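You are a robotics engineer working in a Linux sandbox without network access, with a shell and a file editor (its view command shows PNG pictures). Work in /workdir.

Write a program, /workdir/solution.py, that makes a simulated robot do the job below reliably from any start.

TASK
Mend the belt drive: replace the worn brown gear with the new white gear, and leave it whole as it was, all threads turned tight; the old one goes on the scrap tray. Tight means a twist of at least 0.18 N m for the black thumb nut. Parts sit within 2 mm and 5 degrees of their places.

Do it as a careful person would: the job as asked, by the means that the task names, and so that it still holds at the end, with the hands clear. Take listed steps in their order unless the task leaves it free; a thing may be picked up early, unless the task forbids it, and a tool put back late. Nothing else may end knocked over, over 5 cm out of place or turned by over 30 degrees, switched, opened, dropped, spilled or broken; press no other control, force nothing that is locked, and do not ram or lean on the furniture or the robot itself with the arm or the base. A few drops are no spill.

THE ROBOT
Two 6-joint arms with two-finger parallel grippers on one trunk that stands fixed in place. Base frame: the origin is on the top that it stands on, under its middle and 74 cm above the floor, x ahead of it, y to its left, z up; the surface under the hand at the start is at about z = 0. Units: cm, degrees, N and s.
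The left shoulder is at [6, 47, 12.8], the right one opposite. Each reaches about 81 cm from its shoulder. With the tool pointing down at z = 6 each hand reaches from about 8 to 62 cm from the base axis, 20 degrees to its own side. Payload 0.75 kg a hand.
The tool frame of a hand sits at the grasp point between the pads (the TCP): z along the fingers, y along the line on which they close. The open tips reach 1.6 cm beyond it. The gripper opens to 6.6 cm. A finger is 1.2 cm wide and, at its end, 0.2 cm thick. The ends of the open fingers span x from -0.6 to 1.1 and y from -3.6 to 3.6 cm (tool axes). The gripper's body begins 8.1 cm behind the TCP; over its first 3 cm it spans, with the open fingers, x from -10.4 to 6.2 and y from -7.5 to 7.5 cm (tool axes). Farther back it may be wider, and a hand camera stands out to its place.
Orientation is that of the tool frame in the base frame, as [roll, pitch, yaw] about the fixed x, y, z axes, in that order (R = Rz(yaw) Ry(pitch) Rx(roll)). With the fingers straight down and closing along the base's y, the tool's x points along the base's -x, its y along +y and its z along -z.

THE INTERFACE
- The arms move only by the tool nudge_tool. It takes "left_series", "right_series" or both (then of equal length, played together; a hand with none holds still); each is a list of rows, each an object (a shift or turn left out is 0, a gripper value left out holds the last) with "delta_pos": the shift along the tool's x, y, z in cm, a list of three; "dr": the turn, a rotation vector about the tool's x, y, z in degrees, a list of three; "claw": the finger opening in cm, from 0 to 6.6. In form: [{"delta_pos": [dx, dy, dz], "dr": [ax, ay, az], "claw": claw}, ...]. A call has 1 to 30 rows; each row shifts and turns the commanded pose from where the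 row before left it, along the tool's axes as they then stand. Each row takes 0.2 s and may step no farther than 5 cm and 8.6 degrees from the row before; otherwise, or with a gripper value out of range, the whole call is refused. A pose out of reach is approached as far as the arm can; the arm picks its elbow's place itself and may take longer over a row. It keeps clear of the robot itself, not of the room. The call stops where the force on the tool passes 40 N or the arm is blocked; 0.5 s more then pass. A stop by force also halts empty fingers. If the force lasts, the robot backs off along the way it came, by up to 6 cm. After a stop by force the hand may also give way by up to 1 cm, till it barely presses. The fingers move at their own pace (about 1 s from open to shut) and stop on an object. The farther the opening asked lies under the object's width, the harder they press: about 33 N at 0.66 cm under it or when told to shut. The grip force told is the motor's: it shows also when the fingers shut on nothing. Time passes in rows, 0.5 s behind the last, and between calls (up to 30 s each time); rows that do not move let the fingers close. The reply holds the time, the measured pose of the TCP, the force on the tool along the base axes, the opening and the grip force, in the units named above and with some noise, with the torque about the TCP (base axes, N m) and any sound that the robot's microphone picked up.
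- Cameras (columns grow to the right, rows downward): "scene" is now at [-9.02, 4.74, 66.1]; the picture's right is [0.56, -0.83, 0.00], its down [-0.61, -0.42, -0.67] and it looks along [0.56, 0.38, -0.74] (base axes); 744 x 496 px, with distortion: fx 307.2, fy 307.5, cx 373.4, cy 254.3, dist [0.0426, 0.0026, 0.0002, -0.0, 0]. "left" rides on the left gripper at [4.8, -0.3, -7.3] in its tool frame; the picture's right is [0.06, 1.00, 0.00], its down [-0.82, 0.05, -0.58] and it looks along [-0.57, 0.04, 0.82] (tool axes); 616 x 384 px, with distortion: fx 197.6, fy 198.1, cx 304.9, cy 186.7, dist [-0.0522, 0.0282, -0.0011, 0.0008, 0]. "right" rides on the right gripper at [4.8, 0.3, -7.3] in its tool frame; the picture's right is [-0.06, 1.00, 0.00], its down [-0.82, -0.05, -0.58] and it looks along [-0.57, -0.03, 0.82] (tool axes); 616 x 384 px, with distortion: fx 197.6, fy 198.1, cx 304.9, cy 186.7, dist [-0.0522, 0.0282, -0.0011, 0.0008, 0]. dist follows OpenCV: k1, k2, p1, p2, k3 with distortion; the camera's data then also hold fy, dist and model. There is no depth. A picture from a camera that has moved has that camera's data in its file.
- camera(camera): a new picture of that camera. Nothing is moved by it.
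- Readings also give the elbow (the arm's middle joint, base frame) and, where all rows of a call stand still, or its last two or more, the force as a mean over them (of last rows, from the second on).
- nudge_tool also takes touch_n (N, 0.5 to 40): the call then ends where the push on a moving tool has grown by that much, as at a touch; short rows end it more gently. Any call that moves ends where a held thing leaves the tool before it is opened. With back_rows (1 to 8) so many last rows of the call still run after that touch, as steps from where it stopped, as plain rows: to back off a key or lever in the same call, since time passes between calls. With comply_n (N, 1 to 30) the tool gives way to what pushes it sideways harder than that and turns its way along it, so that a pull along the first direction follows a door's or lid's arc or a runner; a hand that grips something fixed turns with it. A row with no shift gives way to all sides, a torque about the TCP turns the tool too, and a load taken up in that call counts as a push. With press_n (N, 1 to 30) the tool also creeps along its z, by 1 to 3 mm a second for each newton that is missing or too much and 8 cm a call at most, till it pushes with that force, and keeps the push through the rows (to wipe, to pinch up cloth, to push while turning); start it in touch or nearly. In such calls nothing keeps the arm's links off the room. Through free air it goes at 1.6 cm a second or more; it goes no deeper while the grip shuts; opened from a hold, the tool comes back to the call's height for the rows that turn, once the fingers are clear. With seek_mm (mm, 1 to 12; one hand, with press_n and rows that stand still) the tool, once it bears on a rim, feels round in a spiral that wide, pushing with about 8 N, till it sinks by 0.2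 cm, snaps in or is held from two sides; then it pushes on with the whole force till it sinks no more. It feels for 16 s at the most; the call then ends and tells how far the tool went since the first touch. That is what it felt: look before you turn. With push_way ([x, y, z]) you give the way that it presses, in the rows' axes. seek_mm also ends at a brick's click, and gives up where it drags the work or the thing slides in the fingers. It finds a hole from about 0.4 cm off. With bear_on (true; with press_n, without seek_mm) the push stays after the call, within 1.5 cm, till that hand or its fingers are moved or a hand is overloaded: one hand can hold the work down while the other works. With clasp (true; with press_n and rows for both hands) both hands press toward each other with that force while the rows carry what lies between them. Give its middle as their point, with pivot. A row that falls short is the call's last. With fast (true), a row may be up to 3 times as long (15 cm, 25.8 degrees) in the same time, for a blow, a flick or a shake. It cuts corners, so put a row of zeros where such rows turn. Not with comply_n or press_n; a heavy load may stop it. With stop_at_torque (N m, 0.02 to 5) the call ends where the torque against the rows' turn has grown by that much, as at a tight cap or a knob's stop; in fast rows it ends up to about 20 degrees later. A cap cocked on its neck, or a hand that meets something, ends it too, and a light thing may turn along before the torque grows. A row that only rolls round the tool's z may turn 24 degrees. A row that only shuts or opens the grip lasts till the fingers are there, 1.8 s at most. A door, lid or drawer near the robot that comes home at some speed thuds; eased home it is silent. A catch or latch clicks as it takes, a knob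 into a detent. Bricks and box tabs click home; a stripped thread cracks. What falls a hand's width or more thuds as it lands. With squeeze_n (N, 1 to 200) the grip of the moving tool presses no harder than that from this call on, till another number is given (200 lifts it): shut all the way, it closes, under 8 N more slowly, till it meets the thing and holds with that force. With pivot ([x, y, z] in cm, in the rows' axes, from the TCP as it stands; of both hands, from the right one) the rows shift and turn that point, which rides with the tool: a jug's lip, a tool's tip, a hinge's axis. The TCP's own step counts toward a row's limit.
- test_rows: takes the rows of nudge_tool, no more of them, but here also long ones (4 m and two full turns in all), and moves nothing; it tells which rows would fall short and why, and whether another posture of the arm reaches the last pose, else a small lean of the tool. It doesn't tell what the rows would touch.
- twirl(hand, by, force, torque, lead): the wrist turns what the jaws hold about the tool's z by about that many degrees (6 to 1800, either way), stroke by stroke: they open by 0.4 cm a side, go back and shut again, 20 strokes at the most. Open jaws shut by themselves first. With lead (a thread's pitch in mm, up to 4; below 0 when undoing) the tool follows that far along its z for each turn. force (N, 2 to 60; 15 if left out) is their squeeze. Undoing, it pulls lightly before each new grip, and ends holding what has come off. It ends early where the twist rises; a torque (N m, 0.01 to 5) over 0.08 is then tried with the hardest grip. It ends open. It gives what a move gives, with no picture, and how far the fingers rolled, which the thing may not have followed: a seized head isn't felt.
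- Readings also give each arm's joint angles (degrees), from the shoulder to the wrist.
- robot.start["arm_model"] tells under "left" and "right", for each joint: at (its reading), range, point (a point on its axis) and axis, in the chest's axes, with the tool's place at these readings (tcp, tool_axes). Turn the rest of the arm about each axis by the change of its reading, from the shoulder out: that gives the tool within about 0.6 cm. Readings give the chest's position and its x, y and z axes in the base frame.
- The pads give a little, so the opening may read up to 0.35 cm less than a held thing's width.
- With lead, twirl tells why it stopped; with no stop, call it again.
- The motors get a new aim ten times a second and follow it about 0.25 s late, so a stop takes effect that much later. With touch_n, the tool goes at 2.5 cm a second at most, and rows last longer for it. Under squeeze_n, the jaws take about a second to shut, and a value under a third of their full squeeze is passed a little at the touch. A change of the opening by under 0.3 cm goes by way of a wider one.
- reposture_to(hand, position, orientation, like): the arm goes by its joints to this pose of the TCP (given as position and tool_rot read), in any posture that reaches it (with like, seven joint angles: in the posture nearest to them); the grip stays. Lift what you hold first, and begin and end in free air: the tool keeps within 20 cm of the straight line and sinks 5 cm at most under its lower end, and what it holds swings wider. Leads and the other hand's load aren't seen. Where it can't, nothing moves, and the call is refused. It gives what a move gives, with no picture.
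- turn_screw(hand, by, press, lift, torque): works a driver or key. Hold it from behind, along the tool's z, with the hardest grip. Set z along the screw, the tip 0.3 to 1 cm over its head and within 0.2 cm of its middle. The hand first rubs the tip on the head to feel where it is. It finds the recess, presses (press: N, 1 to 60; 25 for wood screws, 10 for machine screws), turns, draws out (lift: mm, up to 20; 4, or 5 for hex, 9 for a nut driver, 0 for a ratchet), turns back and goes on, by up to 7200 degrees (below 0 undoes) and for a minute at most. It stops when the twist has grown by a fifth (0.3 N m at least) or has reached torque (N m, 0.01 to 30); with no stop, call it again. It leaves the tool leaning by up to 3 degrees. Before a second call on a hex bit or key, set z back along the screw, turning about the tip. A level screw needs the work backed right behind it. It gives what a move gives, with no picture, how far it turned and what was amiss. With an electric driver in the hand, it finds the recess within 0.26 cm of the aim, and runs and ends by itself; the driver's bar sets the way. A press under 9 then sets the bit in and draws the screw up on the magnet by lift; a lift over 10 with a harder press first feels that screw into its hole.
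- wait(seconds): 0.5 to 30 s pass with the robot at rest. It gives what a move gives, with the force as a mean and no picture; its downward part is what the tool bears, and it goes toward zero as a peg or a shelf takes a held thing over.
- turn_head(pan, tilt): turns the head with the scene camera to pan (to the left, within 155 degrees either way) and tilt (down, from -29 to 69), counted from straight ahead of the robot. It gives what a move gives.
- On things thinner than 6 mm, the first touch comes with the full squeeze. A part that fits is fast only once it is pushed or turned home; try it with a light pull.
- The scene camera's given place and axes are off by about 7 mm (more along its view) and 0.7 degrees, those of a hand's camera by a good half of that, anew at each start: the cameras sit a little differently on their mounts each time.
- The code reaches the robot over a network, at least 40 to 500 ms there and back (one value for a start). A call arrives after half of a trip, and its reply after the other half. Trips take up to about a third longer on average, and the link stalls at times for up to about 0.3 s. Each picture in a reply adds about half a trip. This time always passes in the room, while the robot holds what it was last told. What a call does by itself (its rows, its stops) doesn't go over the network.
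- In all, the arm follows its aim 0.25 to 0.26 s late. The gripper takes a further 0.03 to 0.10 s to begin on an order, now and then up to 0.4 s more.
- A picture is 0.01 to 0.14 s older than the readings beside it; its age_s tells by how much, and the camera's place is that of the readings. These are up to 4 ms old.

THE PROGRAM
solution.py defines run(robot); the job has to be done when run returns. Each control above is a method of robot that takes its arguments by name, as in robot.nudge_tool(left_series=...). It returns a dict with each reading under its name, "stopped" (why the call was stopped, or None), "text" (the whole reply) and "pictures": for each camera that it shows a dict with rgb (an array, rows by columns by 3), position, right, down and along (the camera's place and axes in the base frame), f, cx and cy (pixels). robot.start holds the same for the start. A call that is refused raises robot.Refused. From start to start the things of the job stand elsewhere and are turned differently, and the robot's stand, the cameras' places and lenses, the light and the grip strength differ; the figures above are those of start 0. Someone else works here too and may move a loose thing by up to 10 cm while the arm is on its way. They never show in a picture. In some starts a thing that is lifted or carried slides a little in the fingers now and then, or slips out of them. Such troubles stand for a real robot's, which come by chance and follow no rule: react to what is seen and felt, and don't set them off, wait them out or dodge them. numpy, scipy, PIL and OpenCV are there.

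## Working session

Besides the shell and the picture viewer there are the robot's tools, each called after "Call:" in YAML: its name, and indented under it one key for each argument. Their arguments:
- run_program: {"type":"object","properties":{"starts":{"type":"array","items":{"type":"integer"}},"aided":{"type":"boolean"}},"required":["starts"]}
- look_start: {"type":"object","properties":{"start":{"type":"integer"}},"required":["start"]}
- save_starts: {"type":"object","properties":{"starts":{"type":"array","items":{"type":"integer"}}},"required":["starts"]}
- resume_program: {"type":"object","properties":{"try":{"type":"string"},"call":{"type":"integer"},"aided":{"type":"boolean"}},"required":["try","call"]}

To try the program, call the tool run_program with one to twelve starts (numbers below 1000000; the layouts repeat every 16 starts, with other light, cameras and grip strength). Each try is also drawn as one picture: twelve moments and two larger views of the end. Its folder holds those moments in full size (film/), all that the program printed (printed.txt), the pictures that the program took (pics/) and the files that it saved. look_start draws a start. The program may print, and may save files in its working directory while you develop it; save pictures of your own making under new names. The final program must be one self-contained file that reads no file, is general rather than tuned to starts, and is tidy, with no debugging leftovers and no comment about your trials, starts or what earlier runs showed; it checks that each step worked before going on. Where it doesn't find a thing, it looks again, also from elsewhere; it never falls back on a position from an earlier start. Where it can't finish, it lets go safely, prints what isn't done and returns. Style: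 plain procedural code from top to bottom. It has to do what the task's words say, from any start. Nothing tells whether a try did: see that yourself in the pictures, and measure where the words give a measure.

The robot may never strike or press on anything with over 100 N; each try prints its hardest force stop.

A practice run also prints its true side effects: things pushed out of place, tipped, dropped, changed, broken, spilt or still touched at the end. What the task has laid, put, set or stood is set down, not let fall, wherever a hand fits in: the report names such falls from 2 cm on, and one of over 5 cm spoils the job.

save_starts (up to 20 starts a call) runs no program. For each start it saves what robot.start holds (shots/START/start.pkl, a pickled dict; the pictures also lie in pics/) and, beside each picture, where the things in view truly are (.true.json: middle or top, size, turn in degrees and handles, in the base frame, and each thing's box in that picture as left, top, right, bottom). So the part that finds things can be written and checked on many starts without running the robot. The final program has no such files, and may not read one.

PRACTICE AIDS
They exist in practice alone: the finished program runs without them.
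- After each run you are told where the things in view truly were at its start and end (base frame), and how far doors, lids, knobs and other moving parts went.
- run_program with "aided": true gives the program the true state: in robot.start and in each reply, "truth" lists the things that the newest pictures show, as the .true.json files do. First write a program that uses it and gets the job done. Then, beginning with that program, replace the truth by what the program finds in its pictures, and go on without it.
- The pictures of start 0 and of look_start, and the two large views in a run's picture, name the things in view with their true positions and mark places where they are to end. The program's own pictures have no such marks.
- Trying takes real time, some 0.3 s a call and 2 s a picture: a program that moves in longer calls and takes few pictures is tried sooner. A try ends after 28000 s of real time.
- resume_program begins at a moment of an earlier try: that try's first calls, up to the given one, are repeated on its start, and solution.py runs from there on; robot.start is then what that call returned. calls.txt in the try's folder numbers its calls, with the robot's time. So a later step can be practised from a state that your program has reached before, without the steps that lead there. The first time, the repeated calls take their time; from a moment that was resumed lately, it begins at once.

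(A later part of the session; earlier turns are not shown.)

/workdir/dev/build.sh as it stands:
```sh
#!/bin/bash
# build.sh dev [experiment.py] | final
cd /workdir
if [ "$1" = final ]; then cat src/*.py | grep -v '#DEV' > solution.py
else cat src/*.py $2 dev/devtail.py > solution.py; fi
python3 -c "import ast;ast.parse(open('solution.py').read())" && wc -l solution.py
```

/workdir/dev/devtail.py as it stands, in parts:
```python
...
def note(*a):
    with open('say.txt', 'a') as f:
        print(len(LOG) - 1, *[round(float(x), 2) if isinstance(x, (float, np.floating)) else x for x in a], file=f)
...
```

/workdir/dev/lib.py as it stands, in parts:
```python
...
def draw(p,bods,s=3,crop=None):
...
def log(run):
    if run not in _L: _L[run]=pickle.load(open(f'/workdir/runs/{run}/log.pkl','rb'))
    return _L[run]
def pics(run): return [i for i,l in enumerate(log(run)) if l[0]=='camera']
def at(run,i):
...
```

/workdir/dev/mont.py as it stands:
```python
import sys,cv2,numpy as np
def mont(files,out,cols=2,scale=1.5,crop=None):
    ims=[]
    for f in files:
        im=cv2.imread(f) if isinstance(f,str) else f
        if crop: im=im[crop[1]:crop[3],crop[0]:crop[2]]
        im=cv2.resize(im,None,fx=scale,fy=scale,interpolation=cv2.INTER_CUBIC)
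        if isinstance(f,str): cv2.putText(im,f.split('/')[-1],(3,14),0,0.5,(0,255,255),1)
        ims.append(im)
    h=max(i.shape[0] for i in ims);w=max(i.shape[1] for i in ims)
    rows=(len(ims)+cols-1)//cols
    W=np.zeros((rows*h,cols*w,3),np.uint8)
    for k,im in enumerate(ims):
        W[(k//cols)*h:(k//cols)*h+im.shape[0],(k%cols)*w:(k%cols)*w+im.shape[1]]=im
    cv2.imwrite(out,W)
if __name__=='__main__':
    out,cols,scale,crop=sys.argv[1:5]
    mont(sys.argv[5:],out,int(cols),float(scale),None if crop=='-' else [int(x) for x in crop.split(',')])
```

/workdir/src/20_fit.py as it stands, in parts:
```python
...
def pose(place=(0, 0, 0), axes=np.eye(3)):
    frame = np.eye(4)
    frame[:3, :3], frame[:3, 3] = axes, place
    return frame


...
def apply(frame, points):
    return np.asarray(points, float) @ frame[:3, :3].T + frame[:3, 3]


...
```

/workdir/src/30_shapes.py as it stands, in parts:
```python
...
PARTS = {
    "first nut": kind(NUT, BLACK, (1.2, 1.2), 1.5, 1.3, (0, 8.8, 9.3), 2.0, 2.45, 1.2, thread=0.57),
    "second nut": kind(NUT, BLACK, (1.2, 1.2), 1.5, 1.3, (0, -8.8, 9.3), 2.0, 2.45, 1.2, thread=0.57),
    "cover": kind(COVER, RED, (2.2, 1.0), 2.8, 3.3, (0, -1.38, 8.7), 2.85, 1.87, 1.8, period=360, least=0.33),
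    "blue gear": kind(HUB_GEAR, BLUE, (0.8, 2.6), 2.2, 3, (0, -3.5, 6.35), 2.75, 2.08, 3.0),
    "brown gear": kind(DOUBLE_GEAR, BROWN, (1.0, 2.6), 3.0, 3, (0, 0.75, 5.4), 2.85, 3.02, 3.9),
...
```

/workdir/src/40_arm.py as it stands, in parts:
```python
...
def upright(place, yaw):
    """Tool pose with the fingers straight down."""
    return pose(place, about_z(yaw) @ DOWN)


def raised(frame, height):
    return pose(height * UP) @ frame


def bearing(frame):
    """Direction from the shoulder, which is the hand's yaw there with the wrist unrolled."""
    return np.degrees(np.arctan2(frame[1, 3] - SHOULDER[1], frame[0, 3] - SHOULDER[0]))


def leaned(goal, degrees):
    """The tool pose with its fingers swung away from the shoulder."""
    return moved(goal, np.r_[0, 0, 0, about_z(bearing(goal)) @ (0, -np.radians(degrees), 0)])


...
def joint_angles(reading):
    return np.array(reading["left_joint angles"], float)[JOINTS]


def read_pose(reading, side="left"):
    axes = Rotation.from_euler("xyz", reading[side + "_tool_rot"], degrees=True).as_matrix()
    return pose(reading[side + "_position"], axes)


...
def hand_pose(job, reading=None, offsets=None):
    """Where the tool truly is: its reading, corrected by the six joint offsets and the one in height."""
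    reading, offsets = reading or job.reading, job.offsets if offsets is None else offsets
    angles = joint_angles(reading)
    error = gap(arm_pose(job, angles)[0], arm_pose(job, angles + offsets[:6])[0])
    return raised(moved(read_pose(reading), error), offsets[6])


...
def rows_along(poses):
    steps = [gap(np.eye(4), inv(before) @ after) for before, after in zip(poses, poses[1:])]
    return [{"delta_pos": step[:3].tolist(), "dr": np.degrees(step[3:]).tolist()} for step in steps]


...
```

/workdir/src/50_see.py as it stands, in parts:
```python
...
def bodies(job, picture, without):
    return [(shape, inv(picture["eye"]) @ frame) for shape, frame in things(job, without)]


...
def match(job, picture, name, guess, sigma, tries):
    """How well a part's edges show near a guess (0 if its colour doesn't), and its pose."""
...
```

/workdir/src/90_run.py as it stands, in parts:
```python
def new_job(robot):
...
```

```bash
cd /workdir; cat > dev/sb.sh <<'E'
#!/bin/bash
# context of setbacks: sb.sh prefix [n]
for d in /workdir/runs/$1*; do grep -v -E 'settle|offsets' $d/say.txt | grep -m${3:-2} -B${2:-6} -E 'SETBACK' | cut -c1-170 | sed "1i --- $(basename $d)"; done
E
chmod +x dev/sb.sh; dev/sb.sh 009 7 1; grep -h '!!' runs/009*/say.txt | cut -c1-200 | sed 's/[0-9.]\+/N/g' | sort | uniq -c; grep -E 'slide_on' runs/009*/say.txt | cut -c10- | paste - - - - - | sed 's/say.txt:[0-9]* slide_on//g'; grep -E ' twist|slide_on' runs/009_start{10,11}/say.txt -h | cut -c1-150 | grep -v gear
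```

```text
--- 009_start0
252 match brown gear 0.67 0.92 [28.93 27.7  10.05] [-0.08  0.04  0.08] [0.9 3.5 0. ]
252 hold [0.08 0.04 2.77] [-3.47 -0.85] 0.03
252 roomiest brown gear -0.61 roll 0.03 lean 3.58 0
256 match brown gear 0.61 0.75 [31.17 -0.56  3.54] [ 0.12 -0.27 -0.17] [-3. -1. -0.]
256 hold [-0.2   0.02  2.96] [-0.34 -0.37] 0.01
258   lower [-0.19 -0.29  0.65] [-9.0, 15.2, 2.2] [-0.21, -0.11, -0.01]
259   lower [-0.16 -0.29  0.64] [2.9, -10.0, 6.4] [0.43, 0.16, 0.02]
260 SETBACK brown gear something lies in its way
--- 009_start14
298 slide_on white gear 0 0 -0.01
299 released 391.5 [0.03 0.67 9.16] [-4.3 -0. ] q6 32.4 F [-0.4, 1.0, -0.3] [0.09, 0.23, -0.01] w 4.32 0.0
301 match white gear 0.84 0.99 [34.55 27.33  5.39] [ 0.02 -0.03 -0.  ] [-0.1 -0.  -0. ]
301 ===== mount blue gear 392.9
305 match blue gear 0.64 0.94 [23.02 22.83 -0.01] [ 0.02 -0.17 -0.01] [-0.2  0.1 -0. ]
305 roomiest blue gear 1.12 roll 0.02 lean 0.0 0
308 match blue gear 0.06 0.0 [22.67 22.8  -0.04] [-0.35 -0.03 -0.03] [0.3 0.4 0. ]
308 SETBACK blue gear it isn't where it was
--- 009_start8
278 !! nudge_tool 390.3 ["left hand out of reach, approached as far as the arm can: row 1 (row 1: the arm would meet the robot's body; short by 1.4 cm and 0.0 degrees)"]
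279 !! nudge_tool 391.2 ["left hand out of reach, approached as far as the arm can: row 1 (row 1: the arm would meet the robot's body; short by 1.5 cm and 0.0 degrees)"]
280 !! nudge_tool 392.0 ["left hand out of reach, approached as far as the arm can: row 1 (row 1: the arm would meet the robot's body; short by 1.6 cm and 0.0 degrees)"]
281 !! nudge_tool 392.9 ["left hand out of reach, approached as far as the arm can: row 1 (row 1: the arm would meet the robot's body; short by 1.6 cm and 0.0 degrees)"]
282 grip 394.2 [-17.84  15.94   4.26] [-0.   0.2] q6 29.2 F [-0.8, 2.3, 0.3] [-0.01, 0.08, 0.04] w 3.03 32.9
283 lifted 395.9 [-17.86  16.1    6.3 ] [-0.2  0.6] q6 28.4 F [-0.7, -1.2, -8.7] [-0.15, -0.2, -0.04] w 3.03 33.1
284 match white gear 0.38 0.59 [11.79 33.12  3.27] [ 0.05 -0.02 -0.18] [-3.3 -5.5 -0. ]
284 SETBACK white gear it doesn't show between the fingers
     18 N !! nudge_tool N ["left hand out of reach, approached as far as the arm can: row N (row N: the arm would meet the robot's body; short by N cm and N degrees)"]
     10 N !! nudge_tool N ['stopped in row N (left hand): the torque grew by the amount asked; the commanded pose is now the measured one']
start0/ white gear 0 0 -0.06	start0/ blue gear 0 0 -0.01	start0/ cover 0 0 -0.01	start0/ second nut 0 0 0.06	start0/ first nut 0 0 0.04
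start10/ white gear 0 0 -0.03	start10/ blue gear 0 0 0.04	start10/ cover 0 0 -0.05	start10/ second nut 0 0 0.05	start10/ first nut 0 0 0.04
start11/ white gear 0 0 -0.02	start11/ blue gear 0 5 -0.0	start11/ cover 0 0 -0.01	start11/ second nut 0 0 0.02	start11/ first nut 0 0 -0.02
start14/ white gear 0 0 -0.01	start14/ blue gear 0 0 -0.02	start14/ cover 0 0 -0.0	start14/ second nut 0 0 0.01	start14/ first nut 0 0 0.05
start5/ white gear 0 0 -0.01	start5/ blue gear 0 0 -0.02	start5/ cover 0 0 -0.05	start5/ second nut 0 0 0.05	start5/ first nut 0 0 0.07
start8/say.txt:    slide_on(job)	start8/say.txt:  File "solution.py", line 967, in slide_on			
433 slide_on cover 0 0 -0.05
466 slide_on second nut 0 0 0.05
564 twist 686.6 [ 0.04 -8.8  11.17] [ 0.1 -0. ] q6 158.0 F [-6.8, 8.7, -0.6] [-0.25, -0.45, 0.07] w 2.41 32.8
565 twist 687.4 [ 0.04 -8.8  11.17] [ 0.1 -0.1] q6 156.1 F [-4.8, 6.0, -0.8] [-0.2, -0.37, 0.12] w 2.41 32.9
566 twist 688.1 [ 0.04 -8.8  11.17] [ 0.1 -0.1] q6 154.1 F [-4.8, 5.0, -0.8] [-0.31, -0.43, 0.14] w 2.41 33.1
567 twist 688.9 [ 0.04 -8.8  11.17] [ 0.1 -0. ] q6 152.2 F [-3.3, 4.7, -0.6] [-0.24, -0.38, 0.16] w 2.41 33.4
568 twist 689.6 [ 0.04 -8.8  11.18] [ 0.1 -0. ] q6 150.4 F [-3.4, 3.1, -0.4] [-0.26, -0.4, 0.15] w 2.41 33.2
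569 twist 690.4 [ 0.04 -8.8  11.18] [-0. -0.] q6 148.5 F [-5.8, 6.9, 0.1] [-0.22, -0.49, 0.19] w 2.41 33.0
570 twist 691.1 [ 0.04 -8.8  11.18] [ 0.  -0.1] q6 146.3 F [-2.6, 4.3, 0.7] [-0.23, -0.48, 0.22] w 2.41 32.3
571 twist 691.9 [ 0.04 -8.81 11.18] [ 0. -0.] q6 144.5 F [-3.8, 6.5, -0.7] [-0.3, -0.44, 0.3] w 2.41 33.0
572 twist 692.7 [ 0.03 -8.81 11.18] [-0. -0.] q6 142.7 F [-3.1, 2.5, 0.6] [-0.05, -0.07, 0.27] w 2.41 33.4
573 twist 693.4 [ 0.03 -8.81 11.18] [-0. -0.] q6 141.0 F [-3.6, 3.1, 0.7] [-0.25, -0.34, 0.32] w 2.41 32.9
605 slide_on first nut 0 0 0.04
671 twist 836.3 [ 0.03  8.85 11.44] [-0.  0.] q6 159.4 F [5.4, -4.7, 4.2] [0.34, 0.11, 0.26] w 2.47 33.2
672 twist 837.1 [ 0.03  8.86 11.45] [-0.1 -0.1] q6 157.2 F [7.1, -4.6, 4.2] [0.34, 0.06, 0.28] w 2.47 33.0
673 twist 837.8 [ 0.03  8.86 11.45] [-0.1 -0.1] q6 155.7 F [-4.3, 3.0, -0.1] [-0.08, -0.45, 0.25] w 2.47 32.6
674 twist 838.6 [ 0.03  8.85 11.45] [-0.2 -0.1] q6 153.8 F [-3.2, 2.8, -0.1] [-0.05, -0.4, 0.28] w 2.47 32.6
675 twist 839.4 [ 0.03  8.85 11.45] [-0.2 -0.2] q6 151.7 F [-0.1, -0.4, 0.4] [0.03, -0.36, 0.32] w 2.47 33.5
418 slide_on cover 0 0 -0.01
448 slide_on second nut 0 0 0.02
529 twist 726.4 [ 0.02 -8.74 11.31] [-0.2  0.2] q6 158.5 F [-4.0, 4.9, -0.1] [0.0, -0.03, 0.19] w 2.42 33.4
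530 twist 727.3 [ 0.02 -8.74 11.31] [-0.2  0.1] q6 156.8 F [2.9, -4.2, 3.7] [0.15, 0.47, 0.23] w 2.42 33.3
531 twist 728.2 [ 0.02 -8.74 11.31] [-0.2  0.2] q6 154.8 F [0.6, -2.2, 2.4] [0.27, 0.11, 0.19] w 2.42 32.8
532 twist 729.0 [ 0.03 -8.74 11.31] [-0.2  0.2] q6 153.2 F [2.9, -3.7, 2.8] [0.15, 0.44, 0.28] w 2.42 32.9
533 twist 729.9 [ 0.03 -8.74 11.31] [-0.3  0.1] q6 150.9 F [1.2, -1.7, 2.8] [0.32, 0.3, 0.26] w 2.42 33.2
534 twist 730.8 [ 0.03 -8.74 11.3 ] [-0.2  0.1] q6 149.5 F [2.1, -2.8, 3.0] [0.12, 0.25, 0.28] w 2.42 33.1
535 twist 731.8 [ 0.03 -8.74 11.3 ] [-0.2  0.1] q6 147.4 F [-1.8, 0.1, -0.7] [-0.08, 0.17, 0.32] w 2.42 33.0
569 slide_on first nut 0 0 -0.02
643 twist 894.8 [ 0.01  8.85 11.21] [0.1 0.4] q6 158.6 F [0.4, 0.7, -0.2] [0.05, -0.34, 0.07] w 2.44 33.4
644 twist 895.7 [ 0.01  8.85 11.21] [0.1 0.3] q6 156.6 F [-1.4, 0.5, 0.5] [0.05, -0.45, 0.11] w 2.44 33.1
645 twist 896.6 [ 0.02  8.86 11.21] [0.  0.3] q6 154.6 F [-1.9, 0.9, 0.9] [0.11, -0.5, 0.11] w 2.44 33.1
646 twist 897.5 [ 0.01  8.86 11.21] [0.  0.3] q6 152.8 F [-2.2, 1.8, 0.3] [0.03, -0.48, 0.16] w 2.44 32.7
647 twist 898.4 [ 0.02  8.86 11.21] [-0.1  0.2] q6 150.9 F [-2.0, 1.8, -0.4] [0.08, -0.4, 0.2] w 2.44 33.2
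648 twist 899.2 [ 0.02  8.86 11.23] [-0.2  0.1] q6 148.7 F [-3.1, 1.3, -0.1] [0.04, -0.46, 0.23] w 2.44 33.2
649 twist 900.1 [ 0.03  8.87 11.23] [-0.1  0.1] q6 147.2 F [2.4, -0.7, 0.0] [0.0, 0.03, 0.29] w 2.44 33.2
650 twist 901.0 [ 0.03  8.87 11.23] [-0.   0.1] q6 145.3 F [1.9, -0.9, -0.4] [0.04, -0.1, 0.3] w 2.44 32.7
651 twist 901.9 [ 0.03  8.87 11.22] [-0.1  0.2] q6 143.6 F [1.6, 0.1, -0.2] [0.03, 0.0, 0.38] w 2.44 33.1
```

```bash
cd /workdir && cat > tmp/a.py <<'E'
import sys;sys.path.insert(0,'dev')
from lib import *
for s in (0,5,10,11,14):
    run=f'009_start{s}';L=log(run);say=open(f'runs/{run}/say.txt').read().split('\n')
    for nm,sg in (('second',-1),('first',1)):
        i0=int([l for l in say if f'slide_on {nm} nut' in l][0].split()[0]);out=[];tw=[]
        for i in range(i0,len(L)):
            n,k,r=L[i]
            if n=='camera':
                y=r['job']['drive'][1,3]+sg*8.8
                t=[t for t in r['truth'] if 'nut' in t['name'] and abs(t['centre'][1]-y)<2 and t['centre'][2]>9]
                out.append(f"{t[0]['yaw']:.0f}" if t else '?')
                if tw: break
            elif k.get('stop_at_torque'): out.append(f"[{r['left_ft_torque'][2]:.2f}"+(f" stop {160-joint_angles(r)[5]:.0f}]" if r['stopped'] else ']'))
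            elif k['left_series']==[{'dr':[0,0,2.0]}]: tw.append(1);out.append(f"{r['left_ft_torque'][2]:.2f}"[1:])
        print(s,nm,' '.join(out))
E
python3 tmp/a.py; grep -v -E 'settle|offsets' runs/009_start8/say.txt | grep -A22 'mount white' | head -16 | cut -c1-200; python3 - <<'E'
import sys;sys.path.insert(0,'/workdir/dev')
from lib import *
ims=[]
for run,i in (('009_start0',256),('009_start8',284),('009_start14',305),('009_start14',308)):
    job,p=at(run,i);ims.append(draw(p,bodies(job,p,[]),1))
mont(ims,'/workdir/tmp/v.png',2,1)
for i in (305,308): print([t['centre'] for t in log('009_start14')[i][2]['truth'] if 'blue gear' in t['name']])
E
```

```text
0 second -121 [0.04] -77 [0.04] -37 [0.01] 5 [0.03] 45 [-0.01] 86 [-0.01] 130 [-0.15 stop 267] -134 .19 .22 .20 .27 .26 .37 -144
0 first -145 [-0.03] -104 [0.07] -63 [0.08] -21 [0.06] 20 [-0.02] 61 [0.04] 101 [-0.10 stop 272] -155 .16 .17 .23 .24 .21 .25 .31 .26 .29 .38 -168
5 second -127 [0.05] -85 [-0.04] -44 [0.02] -3 [-0.03] 39 [0.04] 79 [0.01] 120 [-0.17 stop 262] -137 .18 .17 .21 .26 .23 .28 .32 -148
5 first -143 [0.06] -103 [0.03] -61 [0.04] -20 [0.00] 20 [0.07] 62 [-0.01] 101 [-0.09 stop 281] -156 .20 .12 .23 .16 .23 .23 .27 .29 .35 -167
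10 second 166 [-0.01] -154 [0.08] -113 [0.02] -72 [0.05] -32 [0.01] 10 [0.08] 49 [-0.09 stop 272] 158 .07 .12 .14 .16 .15 .19 .22 .30 .27 .32 141
10 first 173 [-0.01] -146 [-0.04] -105 [0.06] -64 [0.02] -24 [0.05] 17 [0.02] 63 [-0.16 stop 285] 159 .26 .28 .25 .28 .32 151
11 second -130 [0.05] -89 [0.04] -44 [0.05] -4 [0.05] 47 [-0.01] 87 [0.05] 129 [-0.16 stop 267] -140 .19 .23 .19 .28 .26 .28 .32 -152
11 first -135 [0.03] -89 [0.03] -48 [0.05] -7 [0.04] 33 [0.07] 74 [0.02] 116 [-0.10 stop 260] -145 .07 .11 .11 .16 .20 .23 .29 .30 .38 -160
14 second -128 [0.01] -87 [0.02] -44 [-0.01] -4 [0.04] 37 [0.01] 78 [0.04] 118 [-0.19 stop 270] -139 .14 .22 .19 .24 .25 .27 .31 .29 .36 -155
14 first -155 [0.05] -107 [0.03] -66 [-0.01] -24 [0.09] 16 [-0.03] 57 [0.01] 100 [-0.05 stop 260] -164 .12 .18 .23 .18 .28 .23 .26 .31 .42 -178
262 ===== mount white gear 369.4
267 match white gear 0.88 0.99 [11.83 32.85  0.01] [ 0.08 -0.15  0.01] [-0.1  0.  -0. ]
267 match white gear 0.22 0.95 [42.51 38.83 -0.04] [-0.24 -0.17 -0.04] [ 0.4  0.  -0. ]
267 match white gear 0.4 0.89 [49.87 -2.75  0.04] [0.62 0.25 0.04] [ 0.1 -0.   0. ]
267 match white gear 0.23 0.93 [43.91  1.26  0.18] [ 0.16 -0.74  0.18] [-0.   0.1  0. ]
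267 match white gear 0.22 0.93 [43.81  8.39  0.16] [0.81 0.14 0.16] [ 0.1 -0.1  0. ]
267 roomiest white gear 0.74 roll 29.98 lean 0.0 0
271 match white gear 0.85 0.98 [11.83 32.87  0.  ] [ 0.    0.02 -0.01] [ 0.   0.1 -0. ]
273 !! nudge_tool 385.7 ["left hand out of reach, approached as far as the arm can: row 2 (row 2: the arm would meet the robot's body; short by 0.6 cm and 0.0 degrees)"]
274 !! nudge_tool 386.8 ["left hand out of reach, approached as far as the arm can: row 1 (row 1: the arm would meet the robot's body; short by 1.6 cm and 0.0 degrees)"]
275 !! nudge_tool 387.6 ["left hand out of reach, approached as far as the arm can: row 1 (row 1: the arm would meet the robot's body; short by 1.6 cm and 0.0 degrees)"]
276 !! nudge_tool 388.5 ["left hand out of reach, approached as far as the arm can: row 1 (row 1: the arm would meet the robot's body; short by 1.6 cm and 0.0 degrees)"]
277 !! nudge_tool 389.4 ["left hand out of reach, approached as far as the arm can: row 1 (row 1: the arm would meet the robot's body; short by 1.6 cm and 0.0 degrees)"]
278 !! nudge_tool 390.3 ["left hand out of reach, approached as far as the arm can: row 1 (row 1: the arm would meet the robot's body; short by 1.4 cm and 0.0 degrees)"]
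279 !! nudge_tool 391.2 ["left hand out of reach, approached as far as the arm can: row 1 (row 1: the arm would meet the robot's body; short by 1.5 cm and 0.0 degrees)"]
280 !! nudge_tool 392.0 ["left hand out of reach, approached as far as the arm can: row 1 (row 1: the arm would meet the robot's body; short by 1.6 cm and 0.0 degrees)"]
[[23.1, 23.1, 1.1]]
[[25.0, 30.0, 1.1]]
```

View /workdir/tmp/v.png

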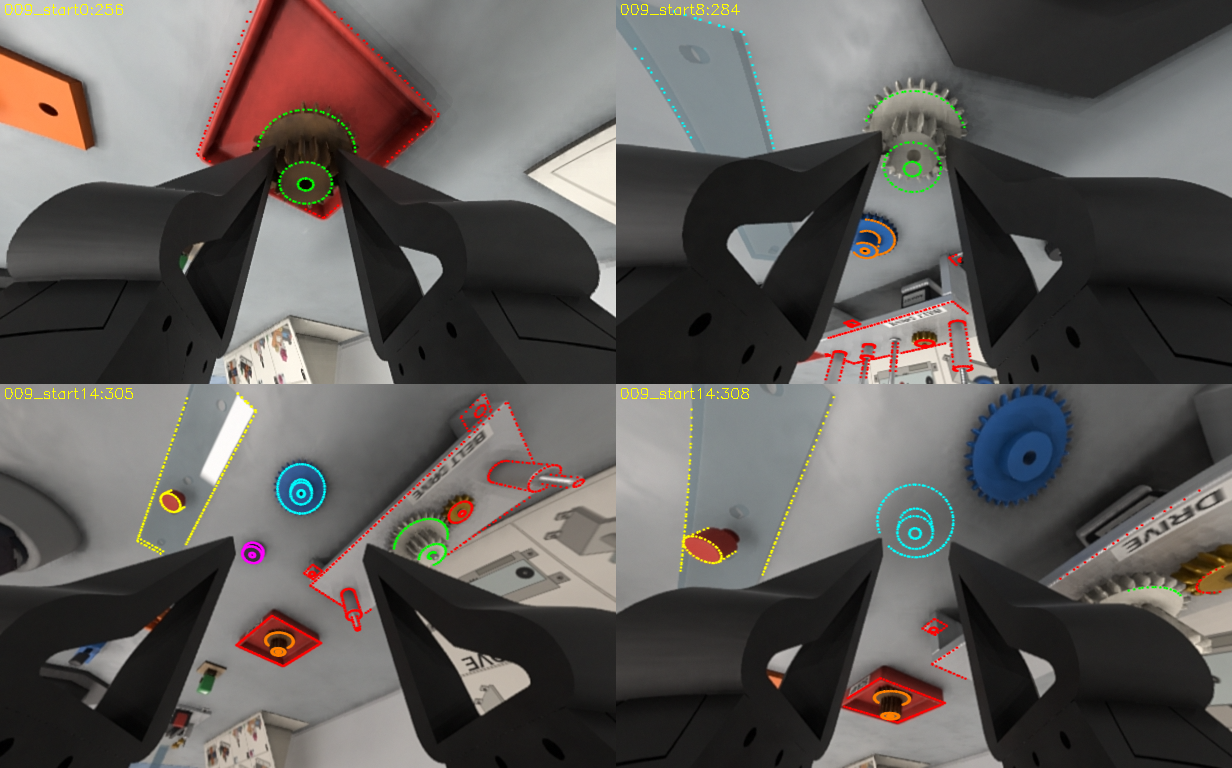

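```bash
cd /workdir && cat > tmp/e.py <<'E'

def experiment(robot):
    job = new_job(robot)
    here = read_pose(job.reading)
    for place in ((11.7, 32.9, 2.6), (11.7, 32.9, 1.6), (18, 40, 1.6)):
      p = pose(place)
      for roll, lean in [(r, 0) for r in range(-150, 151, 30)] + [(0, -12), (0, -24), (0, -36), (170, -12), (170, -24)]:
        g = leaned(upright(place, bearing(p) + roll), lean)
        r = robot.r.test_rows(left_series=rows_along([here, raised(g, 6), g]))
        if roll == -150 and place[2] > 2: note(r)
        note(place, roll, lean, r['text'][:150].replace('\n', '|'))
E
dev/build.sh dev tmp/e.py; for s in 0 5 10 11 14; do grep -B1 ' hold ' runs/009_start$s/say.txt | grep match | awk '{$1="";$2="";print}' | sed -E 's/\[[^]]*\]//; s/ (gear|nut)//' | tr -s ' ' | paste - - ; done | awk 'NR%10>=5||NR%10==0' | cut -c1-150
```

```text
1131 solution.py
 brown 0.67 0.92 [-0.08 0.04 0.08] [0.9 3.5 0. ]	 brown 0.61 0.75 [ 0.12 -0.27 -0.17] [-3. -1. -0.]
 brown 0.66 0.8 [-0.02 -0. -0.41] [-0.2 0.2 -0. ]	 white 0.81 0.93 [0.12 0. 0.03] [-0.1 -0.2 -0. ]
 white 0.79 0.98 [ 0. -0. -0.02] [-0.1 0. -0. ]	 blue 0.6 0.99 [-0.03 0.03 0. ] [-0. 0.8 0. ]
 blue 0.62 0.95 [ 0.02 0.01 -0.03] [ 0.2 -0.1 0. ]	 cover 0.54 0.76 [-0.05 -0.01 0.04] [-0.1 0.5 0.4]
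 cover 0.63 0.89 [0.04 0. 0. ] [-0.1 0.1 -0.3]	 second 0.62 0.89 [ 0.02 -0.08 -0.03] [-1.8 -0.6 -0. ]
 second 0.81 0.99 [-0.03 -0. 0.02] [0. 0.5 0. ]	 first 0.63 0.96 [ 0.03 -0.01 0.04] [-0.3 -1.1 0. ]
 blue 0.58 0.95 [-0.09 -0. -0.02] [-0.2 0.6 0. ]	 blue 0.47 0.95 [-0. -0.03 -0.04] [-0.7 0.8 -0. ]
 brown 0.47 0.9 [-0.14 0.05 -0.55] [-0.2 2.1 0. ]	 brown 0.51 0.83 [-0.06 -0.12 -0.3 ] [0.5 2.2 0. ]
 white 0.8 0.92 [-0.06 -0. -0.05] [0. 0.3 0. ]	 white 0.76 0.96 [ 0.01 0. -0.03] [ 0. 0.1 -0. ]
 blue 0.49 0.96 [ 0.04 -0.1 0. ] [0.3 0. 0. ]	 blue 0.58 0.9 [ 0.01 0.01 -0.02] [-0. -0. 0.]
 cover 0.42 0.82 [ 0.02 -0.06 -0.09] [-0.1 -0. 0.1]	 cover 0.6 0.91 [-0.05 0.03 0. ] [-0.2 0.2 0.4]
 second 0.57 0.8 [ 0. -0.02 -0.1 ] [-1.5 -0.4 -0. ]	 second 0.75 1.0 [-0.02 0. 0.02] [ 0.1 0.5 -0. ]
 blue 0.6 0.96 [ 0.03 -0.01 0.1 ] [-0.1 0.2 0. ]	 blue 0.54 0.93 [ 0.01 -0.01 -0. ] [-0.3 -0.3 -0. ]
 brown 0.57 0.69 [-0.06 0.01 -0.07] [-0. 0.5 -0. ]	 brown 0.63 0.67 [ 0.03 -0.01 -0. ] [-0.1 -0.4 -0. ]
 white 0.76 0.93 [ 0.11 -0.02 0.09] [ 0. 0.2 -0. ]	 white 0.77 0.94 [0.01 0.01 0.01] [ 0.1 -0.3 -0. ]
 blue 0.55 0.93 [-0.02 0.07 0.15] [0.1 0.3 0. ]	 blue 0.61 0.95 [-0.01 -0. 0.01] [-0.1 0.3 0. ]
 cover 0.51 0.86 [ 0.01 -0.02 0.08] [-0.1 -0.4 -0.3]	 cover 0.6 0.91 [-0. -0.02 0. ] [0.1 0.4 0. ]
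 second 0.6 0.92 [ 0.03 -0.05 -0.08] [-0.9 -0.4 -0. ]	 second 0.76 0.99 [-0. -0.01 -0.12] [ 0. 1.4 -0. ]
 blue 0.57 0.97 [-0.07 0. -0.07] [-0. 0.4 0. ]	 blue 0.54 0.95 [-0. -0.02 -0.02] [-0.2 -0.1 0. ]
 brown 0.57 0.63 [-0.09 0.06 0.05] [0.5 0.4 0. ]	 brown 0.65 0.54 [ 0.04 -0.06 -0.02] [-0.4 -0.2 -0. ]
 white 0.81 0.89 [-0.07 -0.03 0.06] [ 0.1 -0.2 -0. ]	 white 0.67 0.94 [-0. -0. -0.04] [ 0. 0.6 -0. ]
 blue 0.56 0.95 [ 0.02 -0.05 0.14] [ 0.2 -1. -0. ]	 blue 0.55 0.96 [ 0. -0.03 -0.01] [-1.7 0.3 0. ]
 cover 0.43 0.79 [0.01 0.01 0.14] [-0. -0.2 -0.6]	 cover 0.59 0.89 [-0.01 -0.01 0. ] [0. 0.6 0. ]
 second 0.61 0.88 [-0.05 0.06 0.02] [-0.9 -0.7 0. ]	 second 0.77 0.99 [-0.01 0.01 0.01] [ 0. 0.4 -0. ]
 blue 0.57 0.96 [-0.1 0.01 -0.01] [ 0.5 0.4 -0. ]	 blue 0.51 0.96 [0. 0. 0.01] [-0.2 0.1 -0. ]
 brown 0.63 0.82 [ 0. -0.05 -0. ] [-0.6 0.7 0. ]	 brown 0.56 0.82 [0.02 0.03 0.04] [ 0.1 -0.6 0. ]
 white 0.64 0.97 [ 0.1 -0.18 -0.72] [-1.4 -0.7 -0. ]	 white 0.79 0.97 [ 0.2 -0. -0.17] [-0.2 -3.1 0. ]
 blue 0.48 0.95 [ 0.04 -0.02 0.09] [-0.8 0.6 0. ]	 blue 0.58 0.95 [ 0.02 -0.02 -0.03] [ 0.6 -0.3 -0. ]
 cover 0.46 0.68 [-0.03 -0.01 -0.01] [-0.1 -0.1 0.7]	 cover 0.58 0.86 [ 0.05 -0.01 -0. ] [ 0. -0. -0.3]
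 second 0.63 0.89 [ 0.04 -0.06 0.01] [ 0. -0.1 -0. ]	 second 0.76 1.0 [ 0. -0. -0.] [-0.1 -0.4 0. ]
```

Call:
resume_program:
  try: "009_start8"
  call: 20

```text
start 8: the program ran to its end; ended at 35 s after 48 calls; force stops 0; side effects: none; picture: runs/010_start8/film.png
truly, at the start (base frame, cm): white gear middle [11.7, 32.9, 1.5], turned -100.0 degrees; blue gear middle [29.5, 13.5, 7.5], turned -90.0 degrees; gear cover middle [29.5, 17.0, 10.1], turned -90.0 degrees; black thumb nut middle [29.5, 25.8, 10.0], turned -90.0 degrees; black thumb nut middle [29.5, 8.2, 10.0], turned -90.0 degrees; worn brown gear middle [29.5, 17.8, 6.9], turned -90.0 degrees; scrap tray top [31.5, -10.0, 0.4], turned -93.0 degrees; green sensor middle [26.5, -29.5, 2.8], turned -90.0 degrees; drive leaflet middle [51.0, 20.5, 13.3], turned -88.0 degrees; sensor stand middle [26.5, -29.5, 0.9], turned -90.0 degrees; feeder leaflet middle [57.4, -64.0, 13.3], turned -90.0 degrees
truly, at the end (base frame, cm): white gear middle [11.7, 32.9, 1.5], turned -100.0 degrees; blue gear middle [29.5, 13.5, 7.5], turned -90.0 degrees; gear cover middle [29.5, 17.0, 10.1], turned -90.0 degrees; black thumb nut middle [29.5, 25.8, 10.0], turned -90.0 degrees; black thumb nut middle [29.5, 8.2, 10.0], turned -90.0 degrees; worn brown gear middle [29.5, 17.8, 6.9], turned -90.0 degrees; scrap tray top [31.5, -10.0, 0.4], turned -93.0 degrees; drive leaflet middle [51.0, 20.5, 13.3], turned -88.0 degrees; green sensor middle [26.5, -29.5, 2.8], turned -90.0 degrees; sensor stand middle [26.5, -29.5, 0.9], turned -90.0 degrees; scrap tray middle [31.5, -10.0, 1.1], turned -93.0 degrees; feeder leaflet middle [57.4, -64.0, 13.3], turned -90.0 degrees
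calls 1 pics 0 cpu 0
```

```bash
cd /workdir && head -1 runs/010*/say.txt | cut -c1-900; tail -n+2 runs/010*/say.txt | cut -c1-130 | head -50
```

```text
0 {'stopped': None, 'text': 'left hand would fall short: row 1, 2 (row 1: joint 6 at its end (1 is at the shoulder); short by 4.0 cm and 26.0 degrees; no clear posture reaches the last pose from here; it does with the tool turned by [12.0, -9.0, 0.0] degrees about the base axes)', 'left hand would fall short': 'row 1, 2 (row 1: joint 6 at its end (1 is at the shoulder); short by 4.0 cm and 26.0 degrees; no clear posture reaches the last pose from here; it does with the tool turned by [12.0, -9.0, 0.0] degrees about the base axes)', 'pictures': {}}
0 (11.7, 32.9, 2.6) -150 0 left hand would fall short: row 1, 2 (row 1: joint 6 at its end (1 is at the shoulder); short by 4.0 cm
0 (11.7, 32.9, 2.6) -120 0 left hand would fall short: row 1, 2 (row 1: joint 6 at its end (1 is at the shoulder); short by 6.5 cm
0 (11.7, 32.9, 2.6) -90 0 left hand would fall short: row 2 (row 2: the arm would meet the robot's body; short by 4.7 cm and 0.0 d
0 (11.7, 32.9, 2.6) -60 0 left hand would fall short: row 2 (row 2: the arm would meet the robot's body; short by 3.2 cm and 0.0 d
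0 (11.7, 32.9, 2.6) -30 0 every row is in reach
0 (11.7, 32.9, 2.6) 0 0 every row is in reach
0 (11.7, 32.9, 2.6) 30 0 left hand would fall short: row 2 (row 2: the arm would meet the robot's body; short by 1.6 cm and 0.0 de
0 (11.7, 32.9, 2.6) 60 0 left hand would fall short: row 2 (row 2: the arm would meet the robot's body; short by 4.4 cm and 0.0 de
0 (11.7, 32.9, 2.6) 90 0 left hand would fall short: row 2 (row 2: the arm would meet the robot's body; short by 4.2 cm and 0.0 de
0 (11.7, 32.9, 2.6) 120 0 left hand would fall short: row 2 (row 2: the arm would meet the robot's body; short by 3.2 cm and 0.0 d
0 (11.7, 32.9, 2.6) 150 0 every row is in reach
0 (11.7, 32.9, 2.6) 0 -12 every row is in reach
0 (11.7, 32.9, 2.6) 0 -24 every row is in reach
0 (11.7, 32.9, 2.6) 0 -36 every row is in reach
0 (11.7, 32.9, 2.6) 170 -12 every row is in reach
0 (11.7, 32.9, 2.6) 170 -24 every row is in reach
0 (11.7, 32.9, 1.6) -150 0 left hand would fall short: row 1, 2 (row 1: joint 6 at its end (1 is at the shoulder); short by 4.0 cm
0 (11.7, 32.9, 1.6) -120 0 left hand would fall short: row 1, 2 (row 1: joint 6 at its end (1 is at the shoulder); short by 6.6 cm
0 (11.7, 32.9, 1.6) -90 0 left hand would fall short: row 2 (row 2: the arm would meet the robot's body; short by 5.6 cm and 0.0 d
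0 (11.7, 32.9, 1.6) -60 0 left hand would fall short: row 2 (row 2: the arm would meet the robot's body; short by 4.1 cm and 0.0 d
0 (11.7, 32.9, 1.6) -30 0 every row is in reach
0 (11.7, 32.9, 1.6) 0 0 every row is in reach
0 (11.7, 32.9, 1.6) 30 0 left hand would fall short: row 2 (row 2: the arm would meet the robot's body; short by 2.6 cm and 0.0 de
0 (11.7, 32.9, 1.6) 60 0 left hand would fall short: row 2 (row 2: the arm would meet the robot's body; short by 5.4 cm and 0.0 de
0 (11.7, 32.9, 1.6) 90 0 left hand would fall short: row 2 (row 2: the arm would meet the robot's body; short by 5.2 cm and 0.0 de
0 (11.7, 32.9, 1.6) 120 0 left hand would fall short: row 2 (row 2: the arm would meet the robot's body; short by 4.1 cm and 0.0 d
0 (11.7, 32.9, 1.6) 150 0 every row is in reach
0 (11.7, 32.9, 1.6) 0 -12 every row is in reach
0 (11.7, 32.9, 1.6) 0 -24 every row is in reach
0 (11.7, 32.9, 1.6) 0 -36 every row is in reach
0 (11.7, 32.9, 1.6) 170 -12 every row is in reach
0 (11.7, 32.9, 1.6) 170 -24 every row is in reach
0 (18, 40, 1.6) -150 0 left hand would fall short: row 2 (row 2: the arm would meet the robot's body; short by 4.9 cm and 0.0 degr
0 (18, 40, 1.6) -120 0 left hand would fall short: row 1, 2 (row 1: the arm would meet the robot's body; short by 1.9 cm and 13.0 
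0 (18, 40, 1.6) -90 0 left hand would fall short: row 1, 2 (row 1: the arm would meet the robot's body; short by 1.9 cm and 11.0 d
0 (18, 40, 1.6) -60 0 left hand would fall short: row 1, 2 (row 1: the arm would meet the robot's body; short by 1.5 cm and 6.0 de
0 (18, 40, 1.6) -30 0 left hand would fall short: row 2 (row 2: the arm would meet the robot's body; short by 6.0 cm and 0.0 degre
0 (18, 40, 1.6) 0 0 every row is in reach
0 (18, 40, 1.6) 30 0 left hand would fall short: row 2 (row 2: the arm would meet the robot's body; short by 5.6 cm and 0.0 degree
0 (18, 40, 1.6) 60 0 left hand would fall short: row 1, 2 (row 1: the arm would meet the robot's body; short by 1.7 cm and 2.0 deg
0 (18, 40, 1.6) 90 0 left hand would fall short: row 1, 2 (row 1: the arm would meet the robot's body; short by 1.9 cm and 5.0 deg
0 (18, 40, 1.6) 120 0 left hand would fall short: row 1, 2 (row 1: the arm would meet the robot's body; short by 1.7 cm and 7.0 de
0 (18, 40, 1.6) 150 0 left hand would fall short: row 2 (row 2: the arm would meet the robot's body; short by 5.8 cm and 0.0 degre
0 (18, 40, 1.6) 0 -12 every row is in reach
0 (18, 40, 1.6) 0 -24 every row is in reach
0 (18, 40, 1.6) 0 -36 every row is in reach
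0 (18, 40, 1.6) 170 -12 every row is in reach
0 (18, 40, 1.6) 170 -24 every row is in reach
```

```bash
cd /workdir && cat >> dev/lib.py <<'E'
TN={'first nut':'black thumb nut','second nut':'black thumb nut','cover':'gear cover','brown gear':'worn brown gear'}
def truth(run,i,job,name):
    "true centre of a part in the job's frame, with its entry"
    L=log(run);d=[t for t in L[0][2]['truth'] if t['name']=='gear cover'][0]['centre']
    c=[(apply(job.drive,np.array(t['centre'])-(d[0],d[1],0)),t) for t in L[i][2].get('truth',[]) if t['name']==TN.get(name,name) and 'centre' in t]
    if not c: return None,None
    return min(c,key=lambda c:norm(c[0]-job.places[name][:3,3]) if name in job.places else 0)
def centre(name,F): return apply(F,(0,1.38 if name=='cover' else 0,PARTS[name].height/2))
E
cat > tmp/a.py <<'E'
import sys;sys.path.insert(0,'dev')
from lib import *
ims=[]
for s in (0,5,8,10,11,14):
    run=f'009_start{s}'
    for i in pics(run):
        j=log(run)[i][2].get('job')
        if not j or not j['held'] or log(run)[i][1]['camera']!='left': continue
        job,p=at(run,i);n=job.held;c,t=truth(run,i,job,n);g=hand_pose(job)@job.hold
        a1,f1=match(job,p,n,g,(.05,.03,.05,.5,1,.5),0);a2,f2=match(job,p,n,g,(.15,.04,.15,1,2.5,1),12)
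        e=[centre(n,f)-c for f in (g,f1,f2)]
        if max(norm(x) for x in e)>.22:
            print(p['id'],n,t['tilt'],'prior',e[0],'tight',round(a1,2),e[1],'wide',round(a2,2),e[2])
            if 'brown' in n: ims.append(draw(p,[(PARTS[n].shape,inv(p['eye'])@f2)],3,(230,70,400,220)))
mont([(255*(i/255)**.6).astype(np.uint8) for i in ims[:6]],'tmp/v.png',3,.9)
E
python3 tmp/a.py
```

```text
009_start0:178 second nut 0 prior [ 0.09 -0.14  0.2 ] tight 0.71 [ 0.08 -0.11  0.15] wide 0.73 [ 0.07 -0.08  0.09]
009_start0:209 cover 1 prior [-0.1  -0.1   0.18] tight 0.48 [-0.1  -0.09  0.19] wide 0.5 [-0.11 -0.09  0.19]
009_start0:234 blue gear 1 prior [-0.08 -0.03  0.21] tight 0.61 [-0.09 -0.03  0.2 ] wide 0.61 [-0.09 -0.04  0.2 ]
009_start0:252 brown gear 0 prior [-0.24  0.04  0.07] tight 0.63 [-0.21  0.04  0.13] wide 0.67 [-0.23  0.06  0.15]
009_start0:256 brown gear 4 prior [-0.12  0.2   0.31] tight 0.54 [-0.11  0.21  0.28] wide 0.61 [-0.03  0.01  0.14]
009_start0:262 brown gear 0 prior [ 0.   -0.01  0.46] tight 0.43 [-0.04  0.06  0.34] wide 0.66 [-0.01 -0.01  0.04]
009_start5:262 brown gear 3 prior [-0.13  0.07  0.96] tight 0.28 [-0.2   0.04  0.98] wide 0.47 [-0.21  0.12  0.41]
009_start5:268 brown gear 4 prior [0.   0.43 0.32] tight 0.4 [0.   0.41 0.26] wide 0.51 [-0.    0.3   0.02]
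009_start5:378 cover 1 prior [ 0.18 -0.14  0.07] tight 0.42 [ 0.18 -0.15 -0.01] wide 0.42 [ 0.2  -0.2  -0.02]
009_start8:255 brown gear 0 prior [0.04 0.04 0.22] tight 0.71 [0.05 0.04 0.22] wide 0.71 [0.05 0.04 0.22]
009_start8:284 white gear 0 prior [-0.07  0.11  1.35] tight 0.26 [-0.12  0.17  1.4 ] wide 0.38 [-0.17  0.17  1.16]
009_start8:288 white gear 0 prior [-0.08 -0.01  1.33] tight 0.25 [-0.15  0.03  1.37] wide 0.34 [-0.18 -0.06  1.05]
009_start8:289 white gear 0 prior [-0.08 -0.01  1.33] tight 0.27 [-0.15  0.03  1.38] wide 0.31 [-0.11 -0.    0.96]
009_start8:290 white gear 0 prior [-0.07 -0.01  1.33] tight 0.28 [-0.14  0.01  1.35] wide 0.31 [-0.17  0.04  1.45]
009_start10:225 second nut 1 prior [-0.01  0.31  0.01] tight 0.74 [-0.01  0.31  0.  ] wide 0.74 [-0.01  0.3  -0.  ]
009_start10:275 blue gear 1 prior [0.   0.26 0.03] tight 0.55 [0.01 0.26 0.02] wide 0.54 [0.01 0.26 0.02]
009_start11:401 cover 1 prior [-0.02 -0.03 -0.24] tight 0.42 [-0.05 -0.03 -0.11] wide 0.43 [-0.01 -0.02 -0.1 ]
009_start14:246 brown gear 1 prior [0.03 0.06 0.19] tight 0.56 [0.03 0.07 0.21] wide 0.56 [0.03 0.09 0.23]
009_start14:274 white gear 0 prior [-0.09  0.22  0.87] tight 0.28 [-0.09  0.25  0.91] wide 0.64 [-0.01  0.08  0.15]
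009_start14:278 white gear 3 prior [-0.06 -0.02  0.22] tight 0.75 [ 0.04 -0.01  0.09] wide 0.79 [ 0.06 -0.01  0.04]
```

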